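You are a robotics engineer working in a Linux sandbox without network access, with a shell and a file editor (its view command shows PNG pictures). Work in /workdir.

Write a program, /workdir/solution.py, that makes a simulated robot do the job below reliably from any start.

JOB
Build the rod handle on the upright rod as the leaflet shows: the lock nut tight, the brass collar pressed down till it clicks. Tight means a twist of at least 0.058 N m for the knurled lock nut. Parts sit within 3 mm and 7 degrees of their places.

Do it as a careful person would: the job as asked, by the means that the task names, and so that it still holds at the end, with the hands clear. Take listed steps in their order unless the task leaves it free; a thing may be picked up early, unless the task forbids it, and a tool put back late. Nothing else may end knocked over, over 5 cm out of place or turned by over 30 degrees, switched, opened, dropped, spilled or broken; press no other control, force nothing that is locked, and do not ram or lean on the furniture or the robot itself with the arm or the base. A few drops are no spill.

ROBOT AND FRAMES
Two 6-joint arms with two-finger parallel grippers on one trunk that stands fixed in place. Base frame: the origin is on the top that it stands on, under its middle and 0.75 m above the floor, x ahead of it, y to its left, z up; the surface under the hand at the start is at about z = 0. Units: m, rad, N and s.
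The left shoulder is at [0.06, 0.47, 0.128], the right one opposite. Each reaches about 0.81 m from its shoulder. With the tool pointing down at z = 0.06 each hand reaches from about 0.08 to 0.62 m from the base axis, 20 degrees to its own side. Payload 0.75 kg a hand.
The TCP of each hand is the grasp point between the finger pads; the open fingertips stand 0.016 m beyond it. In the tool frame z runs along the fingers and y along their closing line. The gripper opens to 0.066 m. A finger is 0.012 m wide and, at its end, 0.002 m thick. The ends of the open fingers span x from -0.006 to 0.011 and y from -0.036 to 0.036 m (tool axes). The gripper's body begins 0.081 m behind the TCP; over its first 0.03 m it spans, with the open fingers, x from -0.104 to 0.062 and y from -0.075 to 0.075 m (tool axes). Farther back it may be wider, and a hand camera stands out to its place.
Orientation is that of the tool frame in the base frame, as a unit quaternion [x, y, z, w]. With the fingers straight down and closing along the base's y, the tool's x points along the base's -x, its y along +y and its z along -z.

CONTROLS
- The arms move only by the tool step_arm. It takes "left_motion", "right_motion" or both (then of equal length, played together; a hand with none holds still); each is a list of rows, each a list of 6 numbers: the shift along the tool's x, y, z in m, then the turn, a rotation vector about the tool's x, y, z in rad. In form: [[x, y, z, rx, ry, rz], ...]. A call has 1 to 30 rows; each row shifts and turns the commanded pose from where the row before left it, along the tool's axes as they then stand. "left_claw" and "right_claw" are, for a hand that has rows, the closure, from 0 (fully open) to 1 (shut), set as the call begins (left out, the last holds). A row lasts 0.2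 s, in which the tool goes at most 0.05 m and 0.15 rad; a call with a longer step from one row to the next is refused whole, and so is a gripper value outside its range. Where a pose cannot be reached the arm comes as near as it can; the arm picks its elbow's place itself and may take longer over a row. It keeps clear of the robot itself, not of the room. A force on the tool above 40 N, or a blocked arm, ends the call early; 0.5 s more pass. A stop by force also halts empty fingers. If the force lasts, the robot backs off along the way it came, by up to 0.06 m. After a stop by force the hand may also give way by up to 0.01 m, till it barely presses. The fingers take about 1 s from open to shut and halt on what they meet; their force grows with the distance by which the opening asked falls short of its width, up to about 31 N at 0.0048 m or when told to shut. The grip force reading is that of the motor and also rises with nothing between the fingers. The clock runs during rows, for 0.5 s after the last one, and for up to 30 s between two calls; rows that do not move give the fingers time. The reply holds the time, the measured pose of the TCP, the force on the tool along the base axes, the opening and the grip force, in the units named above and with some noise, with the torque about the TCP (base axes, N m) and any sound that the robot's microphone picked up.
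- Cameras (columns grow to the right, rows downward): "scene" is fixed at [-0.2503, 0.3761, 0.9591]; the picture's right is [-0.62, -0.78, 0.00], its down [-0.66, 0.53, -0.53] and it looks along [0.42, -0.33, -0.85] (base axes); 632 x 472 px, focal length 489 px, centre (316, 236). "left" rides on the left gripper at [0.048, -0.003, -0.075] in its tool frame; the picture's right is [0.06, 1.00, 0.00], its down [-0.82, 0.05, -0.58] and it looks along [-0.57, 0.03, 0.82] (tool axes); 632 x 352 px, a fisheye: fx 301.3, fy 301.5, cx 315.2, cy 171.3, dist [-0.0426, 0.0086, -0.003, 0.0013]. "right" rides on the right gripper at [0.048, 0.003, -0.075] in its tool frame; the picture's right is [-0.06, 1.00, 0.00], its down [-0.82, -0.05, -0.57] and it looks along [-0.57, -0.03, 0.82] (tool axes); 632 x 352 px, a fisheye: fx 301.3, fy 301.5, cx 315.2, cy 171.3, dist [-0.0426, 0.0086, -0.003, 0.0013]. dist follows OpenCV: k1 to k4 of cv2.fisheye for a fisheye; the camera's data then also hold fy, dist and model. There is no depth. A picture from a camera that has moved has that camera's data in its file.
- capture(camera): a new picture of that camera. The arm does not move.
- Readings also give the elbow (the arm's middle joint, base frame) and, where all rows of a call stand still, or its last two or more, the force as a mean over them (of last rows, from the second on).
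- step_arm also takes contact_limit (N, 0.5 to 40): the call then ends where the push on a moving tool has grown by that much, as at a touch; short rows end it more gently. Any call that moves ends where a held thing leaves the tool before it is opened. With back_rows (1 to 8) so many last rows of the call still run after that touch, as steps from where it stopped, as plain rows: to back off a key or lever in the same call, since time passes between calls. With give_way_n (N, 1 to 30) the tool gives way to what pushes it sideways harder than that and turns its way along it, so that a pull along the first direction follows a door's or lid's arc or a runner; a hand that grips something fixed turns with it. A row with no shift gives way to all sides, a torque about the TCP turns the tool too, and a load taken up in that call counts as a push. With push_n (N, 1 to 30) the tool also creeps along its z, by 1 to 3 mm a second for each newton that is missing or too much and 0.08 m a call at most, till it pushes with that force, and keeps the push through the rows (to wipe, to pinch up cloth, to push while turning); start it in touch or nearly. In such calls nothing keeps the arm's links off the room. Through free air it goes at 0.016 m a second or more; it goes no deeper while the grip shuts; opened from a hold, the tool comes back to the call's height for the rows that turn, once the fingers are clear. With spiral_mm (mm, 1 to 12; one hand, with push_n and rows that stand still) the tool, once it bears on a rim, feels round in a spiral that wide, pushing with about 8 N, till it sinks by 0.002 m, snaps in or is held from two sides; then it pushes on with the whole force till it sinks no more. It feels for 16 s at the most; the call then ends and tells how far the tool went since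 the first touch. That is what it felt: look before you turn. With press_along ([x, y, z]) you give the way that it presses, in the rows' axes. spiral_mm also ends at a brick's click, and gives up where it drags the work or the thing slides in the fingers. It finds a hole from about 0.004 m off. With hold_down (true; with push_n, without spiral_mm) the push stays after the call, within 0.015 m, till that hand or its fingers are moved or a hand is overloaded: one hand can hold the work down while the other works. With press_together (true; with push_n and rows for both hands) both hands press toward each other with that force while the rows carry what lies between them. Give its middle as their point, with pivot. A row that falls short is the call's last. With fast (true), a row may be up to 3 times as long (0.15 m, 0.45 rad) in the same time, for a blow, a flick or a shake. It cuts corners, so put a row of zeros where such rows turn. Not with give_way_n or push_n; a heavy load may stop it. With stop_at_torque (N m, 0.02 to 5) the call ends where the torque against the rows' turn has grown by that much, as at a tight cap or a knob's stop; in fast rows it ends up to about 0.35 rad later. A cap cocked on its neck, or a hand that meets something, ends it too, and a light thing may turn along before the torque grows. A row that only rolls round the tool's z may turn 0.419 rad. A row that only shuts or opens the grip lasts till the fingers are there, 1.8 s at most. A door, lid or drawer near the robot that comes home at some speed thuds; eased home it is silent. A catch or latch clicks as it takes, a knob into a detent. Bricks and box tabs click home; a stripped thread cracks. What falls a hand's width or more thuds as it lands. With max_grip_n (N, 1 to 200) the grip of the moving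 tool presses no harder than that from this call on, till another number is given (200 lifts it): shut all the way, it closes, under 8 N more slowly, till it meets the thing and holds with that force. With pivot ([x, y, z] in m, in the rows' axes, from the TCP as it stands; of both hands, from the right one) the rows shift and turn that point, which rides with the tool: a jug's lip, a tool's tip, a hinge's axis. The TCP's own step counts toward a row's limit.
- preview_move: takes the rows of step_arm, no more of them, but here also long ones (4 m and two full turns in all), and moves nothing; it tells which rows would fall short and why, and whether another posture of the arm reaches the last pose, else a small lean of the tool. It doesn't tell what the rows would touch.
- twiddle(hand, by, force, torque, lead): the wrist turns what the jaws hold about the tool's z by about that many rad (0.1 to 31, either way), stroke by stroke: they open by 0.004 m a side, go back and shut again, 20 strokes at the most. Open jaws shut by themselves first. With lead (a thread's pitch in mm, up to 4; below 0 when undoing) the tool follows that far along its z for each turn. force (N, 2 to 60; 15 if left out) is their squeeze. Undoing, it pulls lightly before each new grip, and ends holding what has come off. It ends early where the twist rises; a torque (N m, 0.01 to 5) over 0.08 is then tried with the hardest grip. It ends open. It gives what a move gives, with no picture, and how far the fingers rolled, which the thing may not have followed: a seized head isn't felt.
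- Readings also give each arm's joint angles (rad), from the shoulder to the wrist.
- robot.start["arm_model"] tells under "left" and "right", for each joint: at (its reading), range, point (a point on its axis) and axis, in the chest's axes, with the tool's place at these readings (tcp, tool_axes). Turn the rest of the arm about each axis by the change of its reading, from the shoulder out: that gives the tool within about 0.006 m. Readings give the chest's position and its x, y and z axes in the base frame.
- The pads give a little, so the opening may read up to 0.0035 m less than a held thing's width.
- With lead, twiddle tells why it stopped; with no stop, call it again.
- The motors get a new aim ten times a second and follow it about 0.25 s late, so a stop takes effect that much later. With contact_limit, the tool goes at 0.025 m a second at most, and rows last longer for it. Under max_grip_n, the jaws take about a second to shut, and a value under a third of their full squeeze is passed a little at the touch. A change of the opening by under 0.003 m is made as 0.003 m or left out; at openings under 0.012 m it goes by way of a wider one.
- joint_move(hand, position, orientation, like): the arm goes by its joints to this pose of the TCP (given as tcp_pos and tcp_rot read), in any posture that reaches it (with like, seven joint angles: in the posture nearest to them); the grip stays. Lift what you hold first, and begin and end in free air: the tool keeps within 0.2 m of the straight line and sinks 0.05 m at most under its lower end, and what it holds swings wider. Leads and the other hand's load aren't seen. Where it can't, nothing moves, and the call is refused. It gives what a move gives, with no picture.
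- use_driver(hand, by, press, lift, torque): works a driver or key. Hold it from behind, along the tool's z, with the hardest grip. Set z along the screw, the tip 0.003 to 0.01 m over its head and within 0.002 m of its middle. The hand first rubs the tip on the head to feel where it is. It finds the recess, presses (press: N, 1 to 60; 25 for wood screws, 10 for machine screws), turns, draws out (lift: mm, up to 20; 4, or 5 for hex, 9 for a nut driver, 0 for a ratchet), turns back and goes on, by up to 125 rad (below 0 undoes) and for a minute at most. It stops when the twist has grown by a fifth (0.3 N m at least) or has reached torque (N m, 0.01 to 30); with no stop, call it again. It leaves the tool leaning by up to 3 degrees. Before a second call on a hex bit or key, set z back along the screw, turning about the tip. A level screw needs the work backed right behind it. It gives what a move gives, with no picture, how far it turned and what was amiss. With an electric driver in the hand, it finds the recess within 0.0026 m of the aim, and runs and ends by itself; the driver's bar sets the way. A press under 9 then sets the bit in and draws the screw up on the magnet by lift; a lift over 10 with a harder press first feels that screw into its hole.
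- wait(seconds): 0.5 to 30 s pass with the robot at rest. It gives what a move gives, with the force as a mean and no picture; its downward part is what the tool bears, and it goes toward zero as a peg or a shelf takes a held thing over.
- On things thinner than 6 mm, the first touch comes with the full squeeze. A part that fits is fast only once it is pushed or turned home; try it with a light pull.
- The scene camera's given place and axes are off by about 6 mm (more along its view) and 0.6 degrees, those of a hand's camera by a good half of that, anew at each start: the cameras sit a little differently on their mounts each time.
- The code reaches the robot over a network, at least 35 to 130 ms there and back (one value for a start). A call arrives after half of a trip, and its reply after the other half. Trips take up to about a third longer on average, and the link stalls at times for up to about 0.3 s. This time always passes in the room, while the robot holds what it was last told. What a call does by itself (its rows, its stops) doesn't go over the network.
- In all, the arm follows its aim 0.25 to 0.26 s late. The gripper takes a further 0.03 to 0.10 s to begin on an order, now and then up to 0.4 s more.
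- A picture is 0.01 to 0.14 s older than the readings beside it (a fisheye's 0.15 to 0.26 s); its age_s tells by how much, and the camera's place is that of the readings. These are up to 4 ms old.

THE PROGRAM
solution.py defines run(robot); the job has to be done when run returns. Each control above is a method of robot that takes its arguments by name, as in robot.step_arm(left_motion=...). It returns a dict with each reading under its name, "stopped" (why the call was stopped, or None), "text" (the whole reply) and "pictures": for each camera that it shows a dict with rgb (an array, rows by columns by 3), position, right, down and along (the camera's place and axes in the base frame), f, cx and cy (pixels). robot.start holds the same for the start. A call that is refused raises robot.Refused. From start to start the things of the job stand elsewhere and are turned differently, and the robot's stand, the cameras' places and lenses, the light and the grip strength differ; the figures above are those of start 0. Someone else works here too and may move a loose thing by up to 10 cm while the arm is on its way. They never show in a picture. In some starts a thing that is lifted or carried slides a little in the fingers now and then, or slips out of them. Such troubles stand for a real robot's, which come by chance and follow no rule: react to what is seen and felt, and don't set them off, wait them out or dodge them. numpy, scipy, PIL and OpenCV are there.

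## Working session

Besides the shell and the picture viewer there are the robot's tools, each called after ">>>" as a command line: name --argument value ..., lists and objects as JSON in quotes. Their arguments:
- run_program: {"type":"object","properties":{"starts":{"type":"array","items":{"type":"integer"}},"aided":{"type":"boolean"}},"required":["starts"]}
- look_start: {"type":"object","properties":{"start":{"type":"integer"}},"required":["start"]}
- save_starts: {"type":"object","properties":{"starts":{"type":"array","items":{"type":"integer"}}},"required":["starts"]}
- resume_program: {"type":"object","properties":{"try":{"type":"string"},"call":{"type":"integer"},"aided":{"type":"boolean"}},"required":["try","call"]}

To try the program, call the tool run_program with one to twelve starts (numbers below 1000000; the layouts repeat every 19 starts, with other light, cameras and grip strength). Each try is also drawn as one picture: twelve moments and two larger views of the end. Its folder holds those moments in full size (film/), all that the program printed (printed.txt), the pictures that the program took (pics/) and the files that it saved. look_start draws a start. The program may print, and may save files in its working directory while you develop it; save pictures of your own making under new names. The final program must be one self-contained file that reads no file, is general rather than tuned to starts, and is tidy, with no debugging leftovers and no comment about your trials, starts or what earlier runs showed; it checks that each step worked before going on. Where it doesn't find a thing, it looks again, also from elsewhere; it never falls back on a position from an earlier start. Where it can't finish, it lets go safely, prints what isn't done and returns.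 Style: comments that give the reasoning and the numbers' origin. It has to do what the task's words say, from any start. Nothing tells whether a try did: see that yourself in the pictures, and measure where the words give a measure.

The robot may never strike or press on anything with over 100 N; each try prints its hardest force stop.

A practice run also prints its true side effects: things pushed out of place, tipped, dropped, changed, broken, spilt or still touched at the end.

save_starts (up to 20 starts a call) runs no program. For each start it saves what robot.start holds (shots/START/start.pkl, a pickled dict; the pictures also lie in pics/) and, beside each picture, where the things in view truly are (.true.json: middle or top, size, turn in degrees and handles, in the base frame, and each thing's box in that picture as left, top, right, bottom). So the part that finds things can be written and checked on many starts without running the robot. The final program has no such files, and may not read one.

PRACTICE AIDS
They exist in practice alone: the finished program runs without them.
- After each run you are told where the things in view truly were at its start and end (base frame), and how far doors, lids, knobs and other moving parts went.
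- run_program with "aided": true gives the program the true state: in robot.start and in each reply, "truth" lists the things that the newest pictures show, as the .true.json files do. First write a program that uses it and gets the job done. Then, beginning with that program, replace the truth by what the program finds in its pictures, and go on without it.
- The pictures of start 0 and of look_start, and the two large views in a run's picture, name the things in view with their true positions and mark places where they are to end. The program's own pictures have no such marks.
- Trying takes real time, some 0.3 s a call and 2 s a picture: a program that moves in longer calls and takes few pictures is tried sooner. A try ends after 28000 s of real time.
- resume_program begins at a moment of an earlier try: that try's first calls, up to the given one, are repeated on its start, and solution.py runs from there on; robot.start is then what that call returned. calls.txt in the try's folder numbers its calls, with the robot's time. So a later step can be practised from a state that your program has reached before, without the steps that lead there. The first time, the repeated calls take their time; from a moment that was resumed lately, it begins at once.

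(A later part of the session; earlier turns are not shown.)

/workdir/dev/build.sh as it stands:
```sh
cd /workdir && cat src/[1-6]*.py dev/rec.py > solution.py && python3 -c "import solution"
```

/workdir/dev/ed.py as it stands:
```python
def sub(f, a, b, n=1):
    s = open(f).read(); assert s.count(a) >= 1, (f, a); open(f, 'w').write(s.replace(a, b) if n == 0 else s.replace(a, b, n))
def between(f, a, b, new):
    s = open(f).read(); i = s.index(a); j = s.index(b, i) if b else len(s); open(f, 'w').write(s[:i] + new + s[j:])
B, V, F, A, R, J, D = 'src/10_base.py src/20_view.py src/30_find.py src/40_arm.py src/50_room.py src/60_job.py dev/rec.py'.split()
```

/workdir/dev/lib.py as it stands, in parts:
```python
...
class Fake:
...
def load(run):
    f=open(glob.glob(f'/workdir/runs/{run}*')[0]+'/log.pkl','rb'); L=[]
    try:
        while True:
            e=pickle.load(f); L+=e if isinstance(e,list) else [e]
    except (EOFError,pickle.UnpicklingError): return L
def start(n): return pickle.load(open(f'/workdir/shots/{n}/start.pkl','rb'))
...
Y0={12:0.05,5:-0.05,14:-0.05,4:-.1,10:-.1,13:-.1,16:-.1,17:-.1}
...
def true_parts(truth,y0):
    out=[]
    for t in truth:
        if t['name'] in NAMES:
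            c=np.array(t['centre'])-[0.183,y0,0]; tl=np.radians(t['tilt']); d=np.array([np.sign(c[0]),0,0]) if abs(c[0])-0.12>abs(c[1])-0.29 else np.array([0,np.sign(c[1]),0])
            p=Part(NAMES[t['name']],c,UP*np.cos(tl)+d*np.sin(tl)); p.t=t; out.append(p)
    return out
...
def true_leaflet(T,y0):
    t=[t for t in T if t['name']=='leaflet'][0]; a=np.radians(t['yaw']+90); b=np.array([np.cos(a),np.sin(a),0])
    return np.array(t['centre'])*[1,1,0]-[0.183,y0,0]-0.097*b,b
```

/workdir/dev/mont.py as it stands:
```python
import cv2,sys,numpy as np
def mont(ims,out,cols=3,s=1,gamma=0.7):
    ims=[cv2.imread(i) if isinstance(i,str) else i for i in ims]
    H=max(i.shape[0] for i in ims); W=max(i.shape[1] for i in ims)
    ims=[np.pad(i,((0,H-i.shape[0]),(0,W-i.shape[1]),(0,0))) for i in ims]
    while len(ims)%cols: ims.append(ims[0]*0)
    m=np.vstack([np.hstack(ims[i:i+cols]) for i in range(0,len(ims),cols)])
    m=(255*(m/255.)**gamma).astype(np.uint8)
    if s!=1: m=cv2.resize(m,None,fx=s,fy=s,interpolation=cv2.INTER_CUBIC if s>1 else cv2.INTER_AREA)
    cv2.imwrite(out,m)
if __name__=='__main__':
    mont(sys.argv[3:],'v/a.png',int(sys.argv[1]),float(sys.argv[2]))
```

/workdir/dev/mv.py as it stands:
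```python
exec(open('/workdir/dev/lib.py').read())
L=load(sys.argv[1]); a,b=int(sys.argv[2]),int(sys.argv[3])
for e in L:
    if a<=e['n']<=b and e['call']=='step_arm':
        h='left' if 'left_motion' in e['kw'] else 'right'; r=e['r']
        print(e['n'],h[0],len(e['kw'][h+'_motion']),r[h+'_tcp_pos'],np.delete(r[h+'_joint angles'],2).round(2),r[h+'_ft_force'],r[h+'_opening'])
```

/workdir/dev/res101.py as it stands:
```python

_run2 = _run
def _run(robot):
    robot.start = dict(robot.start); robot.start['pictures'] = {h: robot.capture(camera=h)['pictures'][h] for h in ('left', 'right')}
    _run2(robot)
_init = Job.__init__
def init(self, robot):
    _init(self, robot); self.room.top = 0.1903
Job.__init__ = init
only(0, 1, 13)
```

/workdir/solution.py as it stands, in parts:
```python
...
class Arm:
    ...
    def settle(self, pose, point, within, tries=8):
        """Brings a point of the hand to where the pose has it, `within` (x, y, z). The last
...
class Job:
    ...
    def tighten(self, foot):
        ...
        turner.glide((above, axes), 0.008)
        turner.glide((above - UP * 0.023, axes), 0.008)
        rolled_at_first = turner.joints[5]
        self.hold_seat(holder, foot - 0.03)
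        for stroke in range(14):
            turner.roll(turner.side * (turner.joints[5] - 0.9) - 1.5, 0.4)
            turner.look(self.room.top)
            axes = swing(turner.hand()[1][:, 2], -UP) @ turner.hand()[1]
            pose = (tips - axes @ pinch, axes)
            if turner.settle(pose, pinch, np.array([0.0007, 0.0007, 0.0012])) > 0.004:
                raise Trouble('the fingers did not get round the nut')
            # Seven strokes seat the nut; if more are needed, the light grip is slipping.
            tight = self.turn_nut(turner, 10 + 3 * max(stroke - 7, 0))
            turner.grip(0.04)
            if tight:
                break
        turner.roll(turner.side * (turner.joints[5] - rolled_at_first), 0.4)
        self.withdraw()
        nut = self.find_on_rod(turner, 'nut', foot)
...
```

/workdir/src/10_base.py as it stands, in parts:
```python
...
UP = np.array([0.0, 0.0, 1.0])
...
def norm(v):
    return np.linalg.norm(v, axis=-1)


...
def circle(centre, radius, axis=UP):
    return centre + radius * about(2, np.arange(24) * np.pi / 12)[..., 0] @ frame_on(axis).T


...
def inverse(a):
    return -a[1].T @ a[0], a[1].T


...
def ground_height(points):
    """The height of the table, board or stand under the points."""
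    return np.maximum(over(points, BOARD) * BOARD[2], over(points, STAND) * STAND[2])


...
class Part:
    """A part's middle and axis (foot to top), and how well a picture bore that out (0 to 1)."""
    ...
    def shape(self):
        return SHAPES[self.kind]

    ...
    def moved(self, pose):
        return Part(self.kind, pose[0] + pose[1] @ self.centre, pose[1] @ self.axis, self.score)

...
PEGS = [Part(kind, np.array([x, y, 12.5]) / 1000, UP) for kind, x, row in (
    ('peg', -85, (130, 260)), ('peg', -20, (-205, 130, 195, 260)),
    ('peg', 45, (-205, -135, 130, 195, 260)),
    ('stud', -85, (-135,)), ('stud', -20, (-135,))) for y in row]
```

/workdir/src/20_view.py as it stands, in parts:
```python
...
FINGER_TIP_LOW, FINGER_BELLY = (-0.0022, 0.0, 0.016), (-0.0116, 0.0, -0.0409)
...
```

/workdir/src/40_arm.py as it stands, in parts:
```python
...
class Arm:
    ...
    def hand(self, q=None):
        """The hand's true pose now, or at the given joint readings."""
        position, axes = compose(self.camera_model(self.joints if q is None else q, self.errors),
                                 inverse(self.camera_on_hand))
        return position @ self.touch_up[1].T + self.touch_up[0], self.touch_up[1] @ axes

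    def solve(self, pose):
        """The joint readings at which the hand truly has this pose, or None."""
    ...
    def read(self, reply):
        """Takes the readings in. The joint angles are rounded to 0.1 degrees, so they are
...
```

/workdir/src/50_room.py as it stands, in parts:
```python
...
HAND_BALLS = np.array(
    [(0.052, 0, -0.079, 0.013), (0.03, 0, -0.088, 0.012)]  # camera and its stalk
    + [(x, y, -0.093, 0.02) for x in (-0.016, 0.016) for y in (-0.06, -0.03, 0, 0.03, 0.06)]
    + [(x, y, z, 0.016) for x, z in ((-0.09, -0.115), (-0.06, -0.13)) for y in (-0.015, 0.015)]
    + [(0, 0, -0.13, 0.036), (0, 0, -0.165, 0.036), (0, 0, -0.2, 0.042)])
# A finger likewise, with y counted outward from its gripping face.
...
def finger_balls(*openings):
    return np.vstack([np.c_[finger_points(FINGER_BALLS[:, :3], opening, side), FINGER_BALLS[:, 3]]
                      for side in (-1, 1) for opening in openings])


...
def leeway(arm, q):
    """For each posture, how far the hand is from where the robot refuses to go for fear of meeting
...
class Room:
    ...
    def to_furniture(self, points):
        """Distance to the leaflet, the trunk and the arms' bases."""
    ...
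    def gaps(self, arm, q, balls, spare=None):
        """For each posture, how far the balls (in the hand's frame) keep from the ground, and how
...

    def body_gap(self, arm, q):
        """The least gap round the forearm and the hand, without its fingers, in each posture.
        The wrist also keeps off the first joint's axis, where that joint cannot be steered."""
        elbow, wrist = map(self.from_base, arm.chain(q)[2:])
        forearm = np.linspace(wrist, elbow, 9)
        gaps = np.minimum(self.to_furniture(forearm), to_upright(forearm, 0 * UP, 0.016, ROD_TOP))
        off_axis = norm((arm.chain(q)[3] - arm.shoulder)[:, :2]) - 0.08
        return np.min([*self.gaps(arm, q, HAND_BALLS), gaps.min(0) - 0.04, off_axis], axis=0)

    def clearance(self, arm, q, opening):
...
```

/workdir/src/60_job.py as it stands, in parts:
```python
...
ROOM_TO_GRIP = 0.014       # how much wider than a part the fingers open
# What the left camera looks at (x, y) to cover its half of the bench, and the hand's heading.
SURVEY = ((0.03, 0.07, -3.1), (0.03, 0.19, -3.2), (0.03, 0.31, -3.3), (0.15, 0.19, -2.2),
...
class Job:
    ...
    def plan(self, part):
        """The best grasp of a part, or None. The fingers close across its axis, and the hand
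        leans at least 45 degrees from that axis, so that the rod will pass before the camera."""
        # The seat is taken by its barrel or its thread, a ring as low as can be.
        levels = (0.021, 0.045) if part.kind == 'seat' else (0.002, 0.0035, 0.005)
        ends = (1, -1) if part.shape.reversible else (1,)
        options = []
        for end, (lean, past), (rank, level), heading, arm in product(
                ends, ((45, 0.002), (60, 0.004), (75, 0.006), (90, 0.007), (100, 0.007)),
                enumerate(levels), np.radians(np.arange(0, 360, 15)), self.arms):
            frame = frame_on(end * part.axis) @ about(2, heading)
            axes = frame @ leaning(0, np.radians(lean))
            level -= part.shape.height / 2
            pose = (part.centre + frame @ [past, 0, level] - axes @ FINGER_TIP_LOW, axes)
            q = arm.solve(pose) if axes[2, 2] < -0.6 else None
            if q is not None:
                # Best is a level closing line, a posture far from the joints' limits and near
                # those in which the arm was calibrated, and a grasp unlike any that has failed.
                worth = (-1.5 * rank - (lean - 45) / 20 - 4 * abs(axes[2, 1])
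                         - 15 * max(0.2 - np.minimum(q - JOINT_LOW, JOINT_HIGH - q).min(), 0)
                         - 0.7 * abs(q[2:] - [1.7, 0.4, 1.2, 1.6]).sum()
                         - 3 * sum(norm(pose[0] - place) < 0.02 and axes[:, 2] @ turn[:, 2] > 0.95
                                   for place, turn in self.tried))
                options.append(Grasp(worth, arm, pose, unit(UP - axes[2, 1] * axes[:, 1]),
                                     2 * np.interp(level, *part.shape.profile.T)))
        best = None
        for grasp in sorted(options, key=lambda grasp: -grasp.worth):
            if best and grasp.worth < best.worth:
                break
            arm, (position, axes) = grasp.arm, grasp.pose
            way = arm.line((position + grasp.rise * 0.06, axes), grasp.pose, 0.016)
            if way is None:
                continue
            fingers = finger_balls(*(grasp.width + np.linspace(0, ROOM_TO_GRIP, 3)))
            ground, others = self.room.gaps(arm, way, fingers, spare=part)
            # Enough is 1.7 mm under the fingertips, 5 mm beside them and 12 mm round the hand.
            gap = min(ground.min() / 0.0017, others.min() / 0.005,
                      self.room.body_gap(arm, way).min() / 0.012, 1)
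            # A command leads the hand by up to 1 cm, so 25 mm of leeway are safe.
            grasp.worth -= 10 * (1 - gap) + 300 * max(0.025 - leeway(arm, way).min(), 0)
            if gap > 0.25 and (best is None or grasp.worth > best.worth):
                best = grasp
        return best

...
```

```bash
cd /workdir && cat dev/c4.py; python3 - <<'EOF'
exec(open('dev/ed.py').read())
sub(R, """    + [(x, y, z, 0.016) for x, z in ((-0.09, -0.115), (-0.06, -0.13)) for y in (-0.015, 0.015)]
""", """    + [(x, y, z, 0.016) for x, z in ((-0.092, -0.104), (-0.09, -0.117), (-0.06, -0.13))
       for y in (-0.013, 0.013)]  # its long back
""")
sub(R, """    def body_gap(self, arm, q):
""", """    def body_gap(self, arm, q, ground_counts=1.0):
""")
sub(R, """        return np.min([*self.gaps(arm, q, HAND_BALLS), gaps.min(0) - 0.04, off_axis], axis=0)
""", """        ground, others = self.gaps(arm, q, HAND_BALLS)
        return np.min([ground * ground_counts, others, gaps.min(0) - 0.04, off_axis], axis=0)
""")
sub(J, """        \"\"\"The best grasp of a part, or None. The fingers close across its axis, and the hand
        leans at least 45 degrees from that axis, so that the rod will pass before the camera.\"\"\"
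""", """        \"\"\"The best grasp of a part, or None. The fingers close across its axis.\"\"\"
""")
sub(J, """        for end, (lean, past), (rank, level), heading, arm in product(
                ends, ((45, 0.002), (60, 0.004), (75, 0.006), (90, 0.007), (100, 0.007)),
                enumerate(levels), np.radians(np.arange(0, 360, 15)), self.arms):
""", """        for end, (lean, past, drawback), (rank, level), heading, arm in product(
                ends, LEANS, enumerate(levels), np.radians(np.arange(0, 360, 15)), self.arms):
""")
sub(J, "worth = (-1.5 * rank - (lean - 45) / 20 - 4", "worth = (-1.5 * rank - drawback - 4")
sub(J, """            # Enough is 1.7 mm under the fingertips, 5 mm beside them and 12 mm round the hand.
            gap = min(ground.min() / 0.0017, others.min() / 0.005,
                      self.room.body_gap(arm, way).min() / 0.012, 1)
""", """            # Enough is 1.7 mm under the fingertips and 5 mm beside them, 7 mm under the hand and
            # 12 mm round it.
            gap = min(ground.min() / 0.0017, others.min() / 0.005,
                      self.room.body_gap(arm, way, ground_counts=12 / 7).min() / 0.012, 1)
""")
sub(J, """# What the left camera looks at""", """# How far the hand may lean from a part's axis (degrees), how far the fingertips then reach past
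# that axis, and the drawback. At 45 degrees the rod passes 9 mm before the camera and the hand's
# back clears the ground by 7 mm; 42 degrees halve the one to double the other.
LEANS = ((45, 0.002, 0), (42, 0.001, 1.8), (60, 0.004, 0.75), (75, 0.006, 1.5), (90, 0.007, 2.25),
         (100, 0.007, 2.75))
# What the left camera looks at""")
EOF
sh dev/build.sh; time python3 dev/c4.py
```

```text
exec(open('/workdir/dev/lib.py').read()); exec(open('/workdir/src/60_job.py').read())
import time
for n in range(19):
    y0=Y0.get(n,0); T={}
    for f in glob.glob(f'shots/{n}/**/*.true.json',recursive=True):
        J=json.load(open(f)); J=J.get('things',J) if isinstance(J,dict) else J
        for t in J: T[(t['name'],tuple(t['centre']))]=t
    T=list(T.values())
    if n+19 in RUNS15: T=survey(n+19,'01[5]')[1]
    job=Job(Fake(start(n))); job.room.base=(np.array([-0.183,-y0,0]),np.eye(3))
    for a in job.arms: a.base=job.room.base
    job.room.leaflet=true_leaflet(T,y0); job.room.loose=P=true_parts(T,y0); t0=time.time(); out=[]
    for p in P:
        if p.kind=='seat' and p.t['tilt']>80: p.axis=unit([1,0,-0.07])
        if not p.t['tilt']: p.centre[2]=ground_height(p.centre)+p.shape.height/2
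        g=job.plan(p)
        if g is None: out.append(f'   NONE {p.kind} {p.centre} {p.t["tilt"]}'); continue
        h=p.moved(inverse(g.pose)); g.arm.held=h
        try: hd=job.rod_heading(g.arm)
        except Trouble: hd=None
        g.arm.held=None
        if g.worth<-3.5 or hd is None or abs(hd)!=1.92: out.append(f'   {p.kind} {p.centre} tilt {p.t["tilt"]} {g.arm.name} worth {g.worth:.1f} lean {np.degrees(np.arctan2(h.axis[0],-h.axis[2])):.0f} lvl {(FINGER_TIP_LOW-h.foot)@h.axis*1e3:.1f} z {g.pose[1][:,2].round(2)} roll {g.pose[1][2,1]:.2f} q {g.arm.solve(g.pose).round(1)} gaps {(np.r_[np.ravel(job.room.gaps(g.arm,g.arm.solve(g.pose)[None],finger_balls(g.width,g.width+0.007,g.width+0.014),p)),job.room.body_gap(g.arm,g.arm.solve(g.pose)[None])]*1e3).round(1)} {hd} lee {leeway(g.arm,g.arm.solve(g.pose)[None])*1e3//1}')
    print(n,len(P),round(time.time()-t0,1)); print('\n'.join(out),end='\n'*bool(out))
0 13 1.7
   pale [ 0.125 -0.031  0.014] tilt 39 right worth -4.0 lean 45 lvl 2.0 z [ 0.09  0.18 -0.98] roll -0.16 q [ 1.   0.5  1.6  0.   0.9 -2.3] gaps [ 2.5 15.  24.4] 1.92 lee [147.]
   seat [ 0.151 -0.203  0.021] tilt 74 right worth -5.4 lean 75 lvl 21.0 z [ 0.02 -0.   -1.  ] roll 0.00 q [ 0.8  0.2  1.9 -0.   0.9 -2.3] gaps [11.9 26.4 11.4] 1.92 lee [186.]
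1 13 2.2
   pale [-0.098   0.326   0.0063] tilt 0 left worth -5.8 lean 42 lvl 3.5 z [-0.17  0.65 -0.74] roll 0.00 q [1.4 0.2 2.3 0.  1.3 0. ] gaps [ 3.9 27.3  6.6] -1.92 lee [29.]
2 13 1.6
3 13 1.8
   pale [0.129 0.183 0.012] tilt 28 left worth -3.6 lean 45 lvl 2.0 z [ 0.29 -0.   -0.96] roll 0.00 q [ 1.   0.2  2.1 -0.4  0.7 -1.9] gaps [ 7.5 21.5 68.2] -1.92 lee [179.]
4 13 1.9
   pale [-0.107   0.133   0.0163] tilt 0 left worth -3.6 lean 42 lvl 2.0 z [-0.58 -0.33 -0.74] roll 0.00 q [1.2 0.4 1.9 1.  0.9 1.1] gaps [ 2.4  7.4 11.2] -1.92 lee [25.]
5 13 1.9
   cone [ 0.042 -0.101  0.02 ] tilt 0 right worth -3.9 lean 45 lvl 2.0 z [ 0.71 -0.   -0.71] roll 0.00 q [ 1.5  0.3  2.2 -1.   1.  -0.9] gaps [2.4 5.6 7.4] 1.92 lee [89.]
6 13 1.7
   cone [ 0.129 -0.235  0.016] tilt 32 right worth -3.8 lean 45 lvl 2.0 z [ 0.22 -0.   -0.97] roll 0.00 q [ 0.9  0.1  2.2 -0.3  0.7 -2.1] gaps [ 5.8 67.1 65.5] 1.92 lee [136.]
7 13 2.2
   pale [-0.092   0.327   0.0063] tilt 0 left worth -5.8 lean 45 lvl 2.0 z [ 0.5   0.5  -0.71] roll 0.00 q [ 1.9  0.2  2.4 -0.4  1.3 -0.3] gaps [ 2.4 11.6  7.4] -1.92 lee [13.]
   dark [0.125 0.21  0.014] tilt 36 left worth -3.6 lean 45 lvl 2.0 z [ 0.16 -0.   -0.99] roll 0.00 q [ 0.9  0.2  2.1 -0.2  0.8 -2.1] gaps [ 3.6 52.6 69.9] -1.92 lee [161.]
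8 13 1.6
9 13 1.7
10 13 1.9
   seat [ 0.183 -0.18   0.012] tilt 94 right worth -4.9 lean 75 lvl 21.0 z [-0.33 -0.   -0.95] roll 0.00 q [ 0.5  0.4  1.8  0.2  1.3 -2.7] gaps [ 3.8 42.8 15.8] 1.92 lee [189.]
   collar [-0.095  -0.12    0.0145] tilt 0 right worth -3.9 lean 45 lvl 3.5 z [ 0.5  -0.5  -0.71] roll 0.00 q [ 1.8  0.4  2.  -0.4  1.5 -0.4] gaps [ 3.9  5.5 18.9] 1.92 lee [36.]
11 13 2.0
12 13 2.0
   dark [-0.085   0.282   0.0163] tilt 0 left worth -4.6 lean 42 lvl 2.0 z [ 0.    0.67 -0.74] roll 0.00 q [ 1.4  0.2  2.4 -0.1  1.4 -0.1] gaps [ 2.4 16.4 12.1] -1.92 lee [22.]
   seat [ 0.185 -0.066  0.012] tilt 94 right worth -5.8 lean 90 lvl 21.0 z [-0.07 -0.   -1.  ] roll 0.00 q [ 1.   0.8  1.   0.1  1.4 -2.2] gaps [ 5.2 50.  28. ] 1.92 lee [209.]
   dark [0.127 0.222 0.013] tilt 32 left worth -3.9 lean 45 lvl 2.0 z [ 0.22 -0.   -0.97] roll 0.00 q [ 0.8  0.   2.3 -0.3  0.7 -2.2] gaps [ 5.7 47.1 69.9] -1.92 lee [105.]
13 13 2.4
   pale [-0.16    0.181   0.0063] tilt 0 left worth -6.9 lean 45 lvl 2.0 z [ 0.18 -0.68 -0.71] roll 0.00 q [ 1.9  0.2  2.5 -2.   0.4 -0.7] gaps [ 2.4 11.4  7.4] -1.92 lee [16.]
   cone [ 0.133 -0.019  0.015] tilt 24 left worth -4.7 lean 45 lvl 2.0 z [ 0.27 -0.35 -0.9 ] roll 0.20 q [ 1.2  0.8  1.  -0.2  0.9 -2.3] gaps [ 2.3 21.  25.6] -1.92 lee [138.]
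14 13 2.2
   cone [ 0.137 -0.222  0.015] tilt 21 right worth -7.2 lean 45 lvl 3.5 z [ 0.08  0.61 -0.79] roll -0.31 q [0.3 0.1 2.5 1.1 0.7 1.6] gaps [ 1.8 10.7  8.4] 1.92 lee [75.]
15 13 1.7
16 13 1.9
   seat [ 0.203 -0.019  0.012] tilt 94 right worth -5.4 lean 90 lvl 21.0 z [-0.07 -0.   -1.  ] roll 0.00 q [ 0.8  0.6  1.4  0.1  1.2 -2.3] gaps [ 5.2 17.3 15.7] 1.92 lee [245.]
   collar [-0.036  -0.253   0.0145] tilt 0 right worth -3.8 lean 45 lvl 2.0 z [-0.18 -0.68 -0.71] roll 0.00 q [ 1.1  0.2  2.3 -0.1  1.4 -0.1] gaps [ 2.4 12.1  7.4] 1.92 lee [22.]
17 13 1.7
   pale [ 0.13  -0.043  0.012] tilt 26 right worth -5.3 lean 45 lvl 2.0 z [ 0.33 -0.   -0.95] roll 0.00 q [ 1.1  0.3  2.  -0.4  0.8 -1.8] gaps [ 7.5 38.2  9.7] 1.92 lee [161.]
18 12 1.5
real	0m36.405s
user	0m35.980s
sys	0m0.312s
```

```bash
cd /workdir && cat > dev/g4.py <<'EOF'
exec(open('/workdir/dev/lib.py').read()); exec(open('/workdir/src/60_job.py').read())
rng=np.random.default_rng(int(sys.argv[1]) if len(sys.argv)>1 else 0); tot=0; none=0; poor=0; l42=0
for n in range(19):
    y0=Y0.get(n,0); T={}
    for f in glob.glob(f'shots/{n}/**/*.true.json',recursive=True):
        J=json.load(open(f)); J=J.get('things',J) if isinstance(J,dict) else J
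        for t in J: T[(t['name'],tuple(t['centre']))]=t
    T=list(T.values())
    job=Job(Fake(start(n))); job.room.base=(np.array([-0.183,-y0,0]),np.eye(3))
    for a in job.arms: a.base=job.room.base
    job.room.leaflet=true_leaflet(T,y0); P=true_parts(T,y0); k=0
    while k<40:
        p0=P[rng.integers(len(P))]
        if p0.t['tilt']: continue
        a=rng.uniform(0,6.283); c=p0.centre+rng.uniform(0.05,0.1)*np.array([np.cos(a),np.sin(a),0])
        g=ground_height(circle(c,p0.shape.radius))
        if np.ptp(g)>0 or abs(g[0]-ground_height(p0.centre))>0 or c[0]<-0.215: continue
        c[2]=g[0]+p0.shape.height/2
        if job.room.to_furniture(c)<p0.shape.radius+0.003: continue
        if any(norm((o.centre-c)[:2])<o.shape.radius+p0.shape.radius+0.003 for o in P+PEGS if o is not p0): continue
        k+=1; tot+=1
        p=Part(p0.kind,c,UP); job.room.loose=[o for o in P if o is not p0]+[p]
        g=job.plan(p)
        if g is None: none+=1; print(n,'NONE',p.kind,(c*1e3).round(),'base',((c+[0.183,y0,0])*1e3).round(),'furn %.0f'%(job.room.to_furniture(c)*1e3)); continue
        h=p.moved(inverse(g.pose)); lean=np.degrees(np.arctan2(h.axis[0],-h.axis[2])); l42+=lean<43
        if g.worth<-8: poor+=1; print(n,f'   {p.kind} {(c*1e3).round()} {g.arm.name} worth {g.worth:.1f} lean {lean:.0f} lvl {(FINGER_TIP_LOW-h.foot)@h.axis*1e3:.1f} q {g.arm.solve(g.pose).round(1)} gaps {(np.r_[np.ravel(job.room.gaps(g.arm,g.arm.solve(g.pose)[None],finger_balls(g.width,g.width+0.007,g.width+0.014),p)),job.room.body_gap(g.arm,g.arm.solve(g.pose)[None])]*1e3).round(1)} lee {leeway(g.arm,g.arm.solve(g.pose)[None])*1e3//1}')
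print(tot,none,poor,l42)
EOF
time python3 dev/g4.py
```

```text
4 NONE cone [ 70. -36.  20.] base [ 253. -136.   20.] furn 78
7    collar [-138.  -54.    4.] right worth -15.0 lean 42 lvl 5.0 q [1.4 0.2 2.3 1.5 0.5 1.1] gaps [1.  6.1 8.1] lee [12.]
8    dark [-92. 346.   6.] left worth -13.1 lean 42 lvl 2.0 q [1.2 0.2 2.4 0.1 1.3 0.1] gaps [2.4 5.6 5.1] lee [7.]
8    hood [-157.   79.    7.] left worth -8.5 lean 45 lvl 2.0 q [ 2.   0.2  2.4 -1.5  0.6 -0.9] gaps [2.4 5.9 7.4] lee [9.]
9    collar [ 11. -87.  14.] right worth -9.5 lean 42 lvl 2.0 q [1.  0.2 2.3 1.4 0.6 1.1] gaps [ 2.4 23.2  5. ] lee [139.]Traceback (most recent call last):
  File "/workdir/dev/g4.py", line 11, in <module>
    job.room.leaflet=true_leaflet(T,y0); P=true_parts(T,y0); k=0
                     ~~~~~~~~~~~~^^^^^^
  File "<string>", line 47, in true_leaflet
IndexError: list index out of range

real	1m13.726s
user	1m13.678s
sys	0m0.046s
```

```bash
cd /workdir && sed -i "s/^    T=list(T.values())$/    T=list(T.values())\n    if n+19 in RUNS15: T=survey(n+19,'01[5]')[1]/" dev/g4.py && time python3 dev/g4.py 1
```

```text
0 NONE collar [-130. -122.    4.] base [  53. -122.    4.] furn 78
1    collar [  20. -270.   14.] right worth -11.7 lean 42 lvl 3.5 q [ 1.5 -0.2  2.8 -1.3  0.7 -0.8] gaps [ 3.9  4.1 17.4] lee [16.]
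1    hood [  21. -191.   17.] right worth -10.2 lean 45 lvl 2.0 q [ 1.4 -0.1  2.7 -2.   0.4 -0.6] gaps [2.4 2.1 7.4] lee [43.]
3    cone [ 100. -101.   20.] left worth -9.5 lean 42 lvl 2.0 q [1.  0.8 1.2 0.8 1.  1.6] gaps [2.4 2.5 3.8] lee [191.]
5 NONE pale [-71.  59.  16.] base [112.   9.  16.] furn 57
6    pale [-78. 340.   6.] left worth -13.2 lean 42 lvl 2.0 q [1.  0.2 2.4 0.2 1.3 0.1] gaps [2.4 7.4 4.8] lee [12.]
7    collar [-131.  -64.    4.] right worth -12.2 lean 42 lvl 5.0 q [1.2 0.4 1.9 0.9 1.1 1. ] gaps [ 1.2 11.4  5.8] lee [13.]
7    pale [-48. 361.   6.] left worth -10.5 lean 42 lvl 2.0 q [ 1.   0.2  2.4 -0.   1.3 -0. ] gaps [ 2.4 13.8  5.1] lee [16.]
9    pale [-102.  343.    6.] left worth -10.2 lean 42 lvl 2.0 q [1.4 0.2 2.4 0.  1.3 0. ] gaps [ 2.4 10.1  5.1] lee [12.]
9    pale [-82. 343.   6.] left worth -12.1 lean 42 lvl 2.0 q [ 1.4  0.2  2.4 -0.1  1.3 -0.1] gaps [ 2.4 10.   5.1] lee [11.]
13    collar [  4. -96.  14.] right worth -9.0 lean 45 lvl 5.0 q [ 0.7 -0.   2.6  1.4  0.7  0.8] gaps [ 5.4  3.1 10.4] lee [70.]
15    pale [-160.   76.    6.] left worth -8.3 lean 45 lvl 2.0 q [ 1.9  0.2  2.4 -2.   0.4 -0.7] gaps [2.4 6.9 7.4] lee [11.]
16 NONE rubber [-141.   39.    6.] base [ 42. -61.   6.] furn 19
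18    hood [-135.  -72.    7.] right worth -9.3 lean 42 lvl 2.0 q [1.2 0.4 2.  0.9 1.  0.9] gaps [ 1.2 11.5  5.1] lee [15.]
760 3 11 46
real	2m7.288s
user	2m7.096s
sys	0m0.264s
```

```bash
cd /workdir && sh dev/build.sh; cat dev/res101.py >> solution.py
```

```text
(no output)
```

>>> resume_program --try "027_start101" --call 658 --aided true

```text
start 101: the program ran to its end; ended at 986 s after 104 calls; force stops 0; side effects: none; picture: runs/029_start101/film.png
truly, at the start (base frame, m): rubber butt ring middle [0.109, 0.178, 0.016], turned -52.0 degrees; pale cork ring middle [0.021, 0.174, 0.006], turned 57.0 degrees; pale cork ring middle [0.253, 0.264, 0.016], turned 38.0 degrees; dark cork ring middle [0.093, 0.278, 0.016], turned -60.0 degrees; pale cork ring middle [0.31, 0.082, 0.013], turned 30.0 degrees; dark cork ring middle [0.021, 0.24, 0.006], turned -147.0 degrees; reel seat middle [0.321, 0.017, 0.033], turned 113.0 degrees; sliding hood middle [0.177, -0.174, 0.017], turned 76.0 degrees; dark cork ring middle [0.264, 0.185, 0.016], turned 59.0 degrees; pale cork ring middle [0.026, 0.319, 0.006], turned 157.0 degrees; cork nose cone middle [0.312, -0.235, 0.016], turned 148.0 degrees; knurled lock nut middle [0.189, -0.268, 0.016], turned 52.0 degrees; brass collar middle [0.091, -0.255, 0.015], turned 27.0 degrees; leaflet middle [0.503, -0.24, 0.133], turned -79.0 degrees; paint box middle [0.449, -0.69, 0.008], turned -175.0 degrees; tall glass middle [0.651, -0.701, 0.075], turned 90.0 degrees
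truly, at the end (base frame, m): rubber butt ring middle [0.183, 0.0, 0.042], turned 36.0 degrees; pale cork ring middle [0.183, -0.001, 0.067], turned -70.0 degrees; pale cork ring middle [0.183, 0.0, 0.054], turned 108.0 degrees; dark cork ring middle [0.183, 0.0, 0.105], turned 72.0 degrees; pale cork ring middle [0.184, -0.001, 0.092], turned -80.0 degrees; dark cork ring middle [0.183, 0.0, 0.184], turned 41.0 degrees; reel seat middle [0.184, 0.0, 0.144], turned 141.0 degrees; sliding hood middle [0.183, -0.001, 0.156], turned 7.0 degrees; dark cork ring middle [0.183, -0.001, 0.079], turned 110.0 degrees; pale cork ring middle [0.183, 0.0, 0.196], turned -67.0 degrees; cork nose cone middle [0.313, -0.235, 0.016], turned 151.0 degrees; knurled lock nut middle [0.184, 0.0, 0.169], turned -11.0 degrees; brass collar middle [0.091, -0.255, 0.015], turned 27.0 degrees; leaflet middle [0.503, -0.24, 0.133], turned -79.0 degrees; paint box middle [0.449, -0.69, 0.008], turned -175.0 degrees
The handle is built.
```

```bash
cd /workdir; grep -v " look " runs/029_start101/debug.txt | cut -c1-200 | head -50; python3 dev/mv.py 029_start101 68 110
```

```text
[5 856s 12r] CHECKPOINT 1 ()
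[61 918s 103r]    stock [('cone', 1.54), ('pale', 1.7), ('collar', 1.62), ('rubber', 1.2), ('rubber', 1.12)] 5
[61 918s 103r] CHECKPOINT 2 ()
[61 918s 103r]    plan pale [-0.0659  0.3509  0.0072] ('left', np.float64(-11.1), array([-0.3 ,  0.6 , -0.74]), array([ 1.1,  0.2,  2.4,  0.1,  1.3, -0. ]))
[69 943s 127r]    stock [('pale', 1.69)] 5
[69 943s 127r]    SINGLED pale [-66.  351.5   6.2] tilt 0.0 score 1.69 err [0.  0.5 0.2] true tilt 0 yaw 146.0
[69 943s 127r]    plan pale [-0.066   0.3515  0.0062] ('left', np.float64(-10.6), array([-0.36,  0.57, -0.74]), array([ 1. ,  0.2,  2.4,  0.1,  1.3, -0. ]))
[73 949s 134r]    settle  0.0 [ 0.4 -0.6  0.9]
[76 952s 138r]    settle  0.0 [-0.5 -0.7  0.1]
[80 956s 146r]    measure moved 0.5 lean 42 op 28.6 pale [-65.2 350.2  50.7] tilt 0.4 score 0.71 err [-0.2  1.2 -0.3] true tilt 2 yaw 169.0
[83 961s 154r]    measure moved 0.1 lean 42 op 28.6 pale [ 13.7  39.1 264.9] tilt 0.4 score 0.73 err [-0.3  0.1 -0.1] true tilt 1 yaw -63.0
[86 964s 160r]    measure moved 0.1 lean 42 op 28.6 pale [  9.4  24.3 260.1] tilt 0.6 score 0.70 err [-0.6  0.3  0.1] true tilt 1 yaw -63.0
[87 965s 162r]       foot [  1.   -0.8 244.3] [-5.7, 12.0, -4.9]
[88 966s 163r]       foot [  0.1  -0.1 240.6] [0.8, -2.3, 4.1]
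[88 966s 163r]    settle  0.5 [ 0.1 -0.1 -1.4]
[89 967s 164r]       foot [  0.9  -0.1 237. ] [7.0, -11.3, 3.7]
[90 967s 165r]       foot [ -0.4  -0.1 233.3] [6.9, -12.5, 5.1]
[91 968s 168r]       foot [ -0.4  -0.6 229.2] [8.4, -10.3, 4.9]
[92 969s 172r]       foot [ -0.7  -0.4 226.1] [0.6, -0.7, 6.0]
[93 970s 174r]       foot [ -0.4  -0.4 222.5] [2.5, -0.7, 4.9]
[95 971s 177r]    measure moved 0.1 lean 42 op 28.6 pale [ -0.2  -0.1 228.3] tilt 0.2 score 0.64 err [-0.2 -0.1  0.3] true tilt 1 yaw -63.0
[96 972s 183r]       foot [  0.1   0.4 193.5] [0.4, -0.9, 6.3]
[101 979s 193r] on rod [(0.69, 0), (0.68, 0), (0.67, 0), (0.66, 0), (0.32, 11), (0.31, 12), (0.3, 12), (0.23, 42)]
[101 979s 193r] STACK pale (np.float64(-0.2), np.float64(0.69)) [('pale', array([  0.,   0., 196.]), 0, [0.19, 0.203])]
[101 979s 193r] CHECKPOINT 3 ('pale', np.float64(0.1902))
[104 986s 201r] END cpu 20.863517264 rss 278.86
70 l 4 [0.1155, 0.3439, 0.0622] [1.03 0.02 2.36 0.09 1.5  0.01] [5.8, -8.5, -3.4] 0.0439
73 l 5 [0.1162, 0.3436, 0.0372] [ 1.03  0.1   2.38  0.09  1.4  -0.  ] [0.7, -2.5, 6.5] 0.0439
76 l 3 [0.1159, 0.3432, 0.0187] [ 1.03  0.16  2.39  0.09  1.34 -0.  ] [1.1, -2.2, 6.1] 0.0439
77 l 5 [0.1165, 0.3434, 0.0179] [ 1.03  0.16  2.4   0.09  1.33 -0.  ] [2.5, -3.6, 4.5] 0.0286
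78 l 5 [0.1164, 0.3421, 0.0621] [1.02 0.02 2.36 0.09 1.5  0.  ] [-1.2, 0.2, -8.8] 0.0286
81 l 18 [0.2015, 0.0506, 0.2779] [ 0.98 -0.03  1.63  0.69  1.15  2.04] [0.5, -0.3, -6.0] 0.0286
84 l 2 [0.1984, 0.036, 0.2739] [ 1.01 -0.01  1.63  0.69  1.1   2.05] [-4.7, 8.6, -2.4] 0.0286
87 l 4 [0.1904, 0.0105, 0.2647] [1.06 0.06 1.57 0.67 1.07 2.09] [-5.7, 12.0, -4.9] 0.0286
88 l 1 [0.1895, 0.011, 0.2611] [1.07 0.06 1.58 0.67 1.06 2.1 ] [0.8, -2.3, 4.1] 0.0286
89 l 1 [0.1903, 0.011, 0.2574] [1.07 0.06 1.59 0.67 1.05 2.1 ] [7.0, -11.3, 3.7] 0.0286
90 l 1 [0.1894, 0.0111, 0.2538] [1.06 0.06 1.61 0.69 1.04 2.08] [6.9, -12.5, 5.1] 0.0286
91 l 1 [0.1893, 0.0106, 0.2496] [1.07 0.06 1.62 0.69 1.02 2.07] [8.4, -10.3, 4.9] 0.0286
92 l 1 [0.1892, 0.0109, 0.2465] [1.06 0.06 1.63 0.7  1.01 2.05] [0.6, -0.7, 6.0] 0.0286
93 l 1 [0.1896, 0.0107, 0.2429] [1.07 0.06 1.64 0.7  1.   2.05] [2.5, -0.7, 4.9] 0.0286
96 l 4 [0.1906, 0.0111, 0.214] [1.07 0.08 1.72 0.74 0.93 1.99] [0.4, -0.9, 6.3] 0.0286
97 l 5 [0.1917, 0.011, 0.213] [1.06 0.08 1.72 0.74 0.93 1.97] [-0.2, -0.9, 5.3] 0.0437
98 l 5 [0.2066, 0.0532, 0.2221] [ 0.97 -0.02  1.81  0.77  0.99  1.91] [6.0, -12.7, 0.2] 0.0437
99 l 8 [0.2125, 0.067, 0.2496] [ 0.78 -0.04  2.15  1.71  1.11  1.02] [9.8, -8.9, -2.8] 0.0655
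102 l 5 [0.2112, 0.0675, 0.2505] [ 0.79 -0.05  2.16  1.71  1.11  1.02] [8.2, -6.1, -2.5] 0.0655
103 l 19 [0.2555, 0.477, 0.3139] [-0.07 -0.51  1.76  0.03  1.87 -0.04] [1.4, 0.3, -8.2] 0.0655
104 l 1 [0.2549, 0.4694, 0.3148] [ 0.01 -0.5   1.75 -0.01  1.88  0.01] [-7.4, 1.9, -10.6] 0.0655
```

```bash
cd /workdir && python3 - <<'EOF'
exec(open('/workdir/dev/lib.py').read())
n,s=pickle.load(open('runs/029_start101/state61.pkl','rb'))
for p in s['room']['loose']: print(p)
EOF
grep -n "Trouble:" runs/026_start39/debug.txt; cat dev/seg.sh; sh dev/seg.sh 026_start39 670 696 | cut -c1-150; python3 dev/mv.py 026_start39 670 696; grep -h "stock" runs/02[246]*/debug.txt | grep -v "\] *stock \[[^]]\{0,90\}\]" | awk '{print $NF}' | sort | uniq -c
```

```text
('cone', array([ 0.1295, -0.2346,  0.0166]), array([ 0.5228, -0.0059,  0.8524]), np.float64(1.5439551478063724))
('pale', array([-0.0659,  0.3509,  0.0072]), array([ 0., -0.,  1.]), np.float64(1.699644921509685))
('collar', array([-0.0923, -0.2552,  0.015 ]), array([ 0., -0.,  1.]), np.float64(1.61558883696721))
('rubber', array([ 0.0736, -0.4548,  0.0158]), array([ 0.9485,  0.2951, -0.1154]), np.float64(1.2029465919329079))
('rubber', array([ 0.0596, -0.4106,  0.0157]), array([ 0.9524,  0.2879, -0.1001]), np.float64(1.1204781881799102))
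85:<run_path>.Trouble: simulated drop
440:<run_path>.Trouble: simulated drop
527:<run_path>.Trouble: the fingers did not get round the nut
704:<run_path>.Trouble: simulated drop
759:<run_path>.Trouble: no cork nose cone is to be seen
814:<run_path>.Trouble: no cork nose cone is to be seen
869:<run_path>.Trouble: no cork nose cone is to be seen
924:<run_path>.Trouble: no cork nose cone is to be seen
985:<run_path>.Trouble: no cork nose cone is to be seen
# run, from, to
grep "^\[" /workdir/runs/$1*/debug.txt | grep -v "N'\]$" | awk -v a=$2 -v b=$3 '{n=substr($1,2)+0; if(n>=a&&n<=b)print}' | sed 's/np.float64//g; s/array//g; s/  */ /g; s/ [0-9]*s [0-9]*r\]/]/; s/hand out of reach, approached as far as the arm can//' | cut -c1-${4:-170}
[672] settle 3.4 [-0.2 -0.1 -0.4]
[677] look left matches 212 corr [-0. 1.3 -0.2] [-0.03 0.12 -0.18]
[685] settle OFF 2.0 [0.2 0.4 2.5]
[687] stroke -0.5989107005430989 None 0.0273 [-0.31, -0.01, 0.04]
[691] look left matches 202 corr [-0.1 0.2 -1. ] [ 0.14 0.04 -0.06]
[694] settle OFF 5.8 [-0.2 0.9 4.2]
[694] TROUBLE Traceback (most recent call last):
670 r 1 [0.1652, -0.0054, 0.1165] [1.   0.31 2.13 1.88 1.01 0.65] [4.5, 11.1, -5.3] 0.0499
671 r 1 [0.1667, -0.0065, 0.1168] [1.   0.31 2.13 1.87 1.02 0.65] [5.6, 10.4, -6.4] 0.0499
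672 r 1 [0.1668, -0.0078, 0.1179] [1.   0.31 2.14 1.87 1.02 0.65] [4.0, 9.7, -7.1] 0.0499
673 r 5 [0.1669, -0.0082, 0.1197] [0.99 0.3  2.14 1.87 1.03 0.65] [4.2, 9.2, -0.3] 0.0235
674 r 1 [0.1669, -0.0083, 0.1198] [0.99 0.31 2.14 1.88 1.03 0.64] [2.0, 2.0, 3.8] 0.0235
675 l 8 [0.1834, -0.0029, 0.1769] [ 1.32  0.49  1.03 -0.02  1.64  2.39] [2.6, -10.4, 0.8] 0.0499
678 l 1 [0.1869, -0.0004, 0.1847] [ 1.32  0.48  1.03 -0.02  1.65  2.4 ] [2.8, -11.7, -0.4] 0.0499
679 l 1 [0.1855, 0.0037, 0.1803] [ 1.32  0.48  1.05 -0.02  1.65  2.4 ] [5.5, -21.6, 4.9] 0.0499
680 l 1 [0.1851, 0.0018, 0.1841] [ 1.32  0.47  1.05 -0.02  1.64  2.4 ] [1.0, -0.2, -4.9] 0.0499
681 l 1 [0.1854, 0.0013, 0.185] [ 1.32  0.46  1.06 -0.02  1.63  2.4 ] [3.5, -15.1, 3.0] 0.0499
682 l 1 [0.185, 0.0029, 0.183] [ 1.32  0.46  1.06 -0.02  1.63  2.4 ] [5.0, -20.3, 5.3] 0.0499
683 l 1 [0.1859, -0.001, 0.1842] [ 1.32  0.46  1.06 -0.02  1.61  2.39] [2.1, -10.0, -0.8] 0.0499
684 l 1 [0.1852, 0.0023, 0.1805] [ 1.32  0.46  1.08 -0.02  1.62  2.4 ] [4.6, -20.5, 4.1] 0.0499
685 l 1 [0.1858, 0.0014, 0.1858] [ 1.32  0.45  1.07 -0.02  1.61  2.4 ] [-0.4, 0.4, -7.0] 0.0499
686 l 5 [0.1863, 0.0012, 0.1897] [ 1.32  0.44  1.07 -0.02  1.61  2.39] [0.7, -5.3, 0.1] 0.0273
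687 l 15 [0.1853, 0.0003, 0.1917] [ 1.32  0.44  1.07 -0.02  1.61 -0.6 ] [-1.3, 4.4, -7.2] 0.0273
688 l 5 [0.1852, 0.0004, 0.1925] [ 1.32  0.44  1.06 -0.02  1.61 -0.61] [-0.5, 1.9, -5.8] 0.0403
689 l 8 [0.1858, 0.0006, 0.1931] [ 1.32  0.44  1.06 -0.02  1.61  2.38] [1.7, -8.7, 0.4] 0.0403
692 l 1 [0.1849, 0.0021, 0.1904] [ 1.32  0.44  1.07 -0.02  1.61  2.39] [1.6, -6.4, 5.6] 0.0403
693 l 1 [0.1853, 0.0023, 0.1886] [ 1.32  0.44  1.08 -0.02  1.61  2.4 ] [-0.1, -4.4, 6.0] 0.0403
694 l 1 [0.1854, 0.0026, 0.1881] [ 1.32  0.44  1.08 -0.02  1.61  2.4 ] [2.3, -7.8, 5.5] 0.0403
695 r 5 [0.1652, -0.0094, 0.118] [0.99 0.31 2.14 1.88 1.04 0.63] [-3.0, -2.8, 3.4] 0.0435
696 r 5 [0.1816, -0.0512, 0.1281] [0.87 0.23 2.23 1.79 1.12 0.65] [7.1, 10.3, -6.3] 0.0435
      1 12
     24 13
      1 14
      3 6
```

```bash
cd /workdir && python3 - <<'EOF'
exec(open('dev/ed.py').read())
sub(J, """            pose = (tips - axes @ pinch, axes)
            if turner.settle(pose, pinch, np.array([0.0007, 0.0007, 0.0012])) > 0.004:
""", """            pose, within = (tips - axes @ pinch, axes), np.array([0.0007, 0.0007, 0.0012])
            if all(turner.settle(pose, pinch, within) > 0.004 for _ in range(2)):
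""")
EOF
cat > dev/lean42.py <<'EOF'

_run3 = _run
def _run(robot):
    global LEANS
    if round(robot.start['left_tcp_pos'][0] * 1e4) % 2:
        LEANS = tuple((l, p, -2 if l == 42 else d) for l, p, d in LEANS); print('42 preferred')
    _run3(robot)
EOF
sh dev/build.sh; cat dev/lean42.py >> solution.py; rm -rf runs/00* runs/01[0-4]* runs/01[6-9]*
```

```text
(no output)
```

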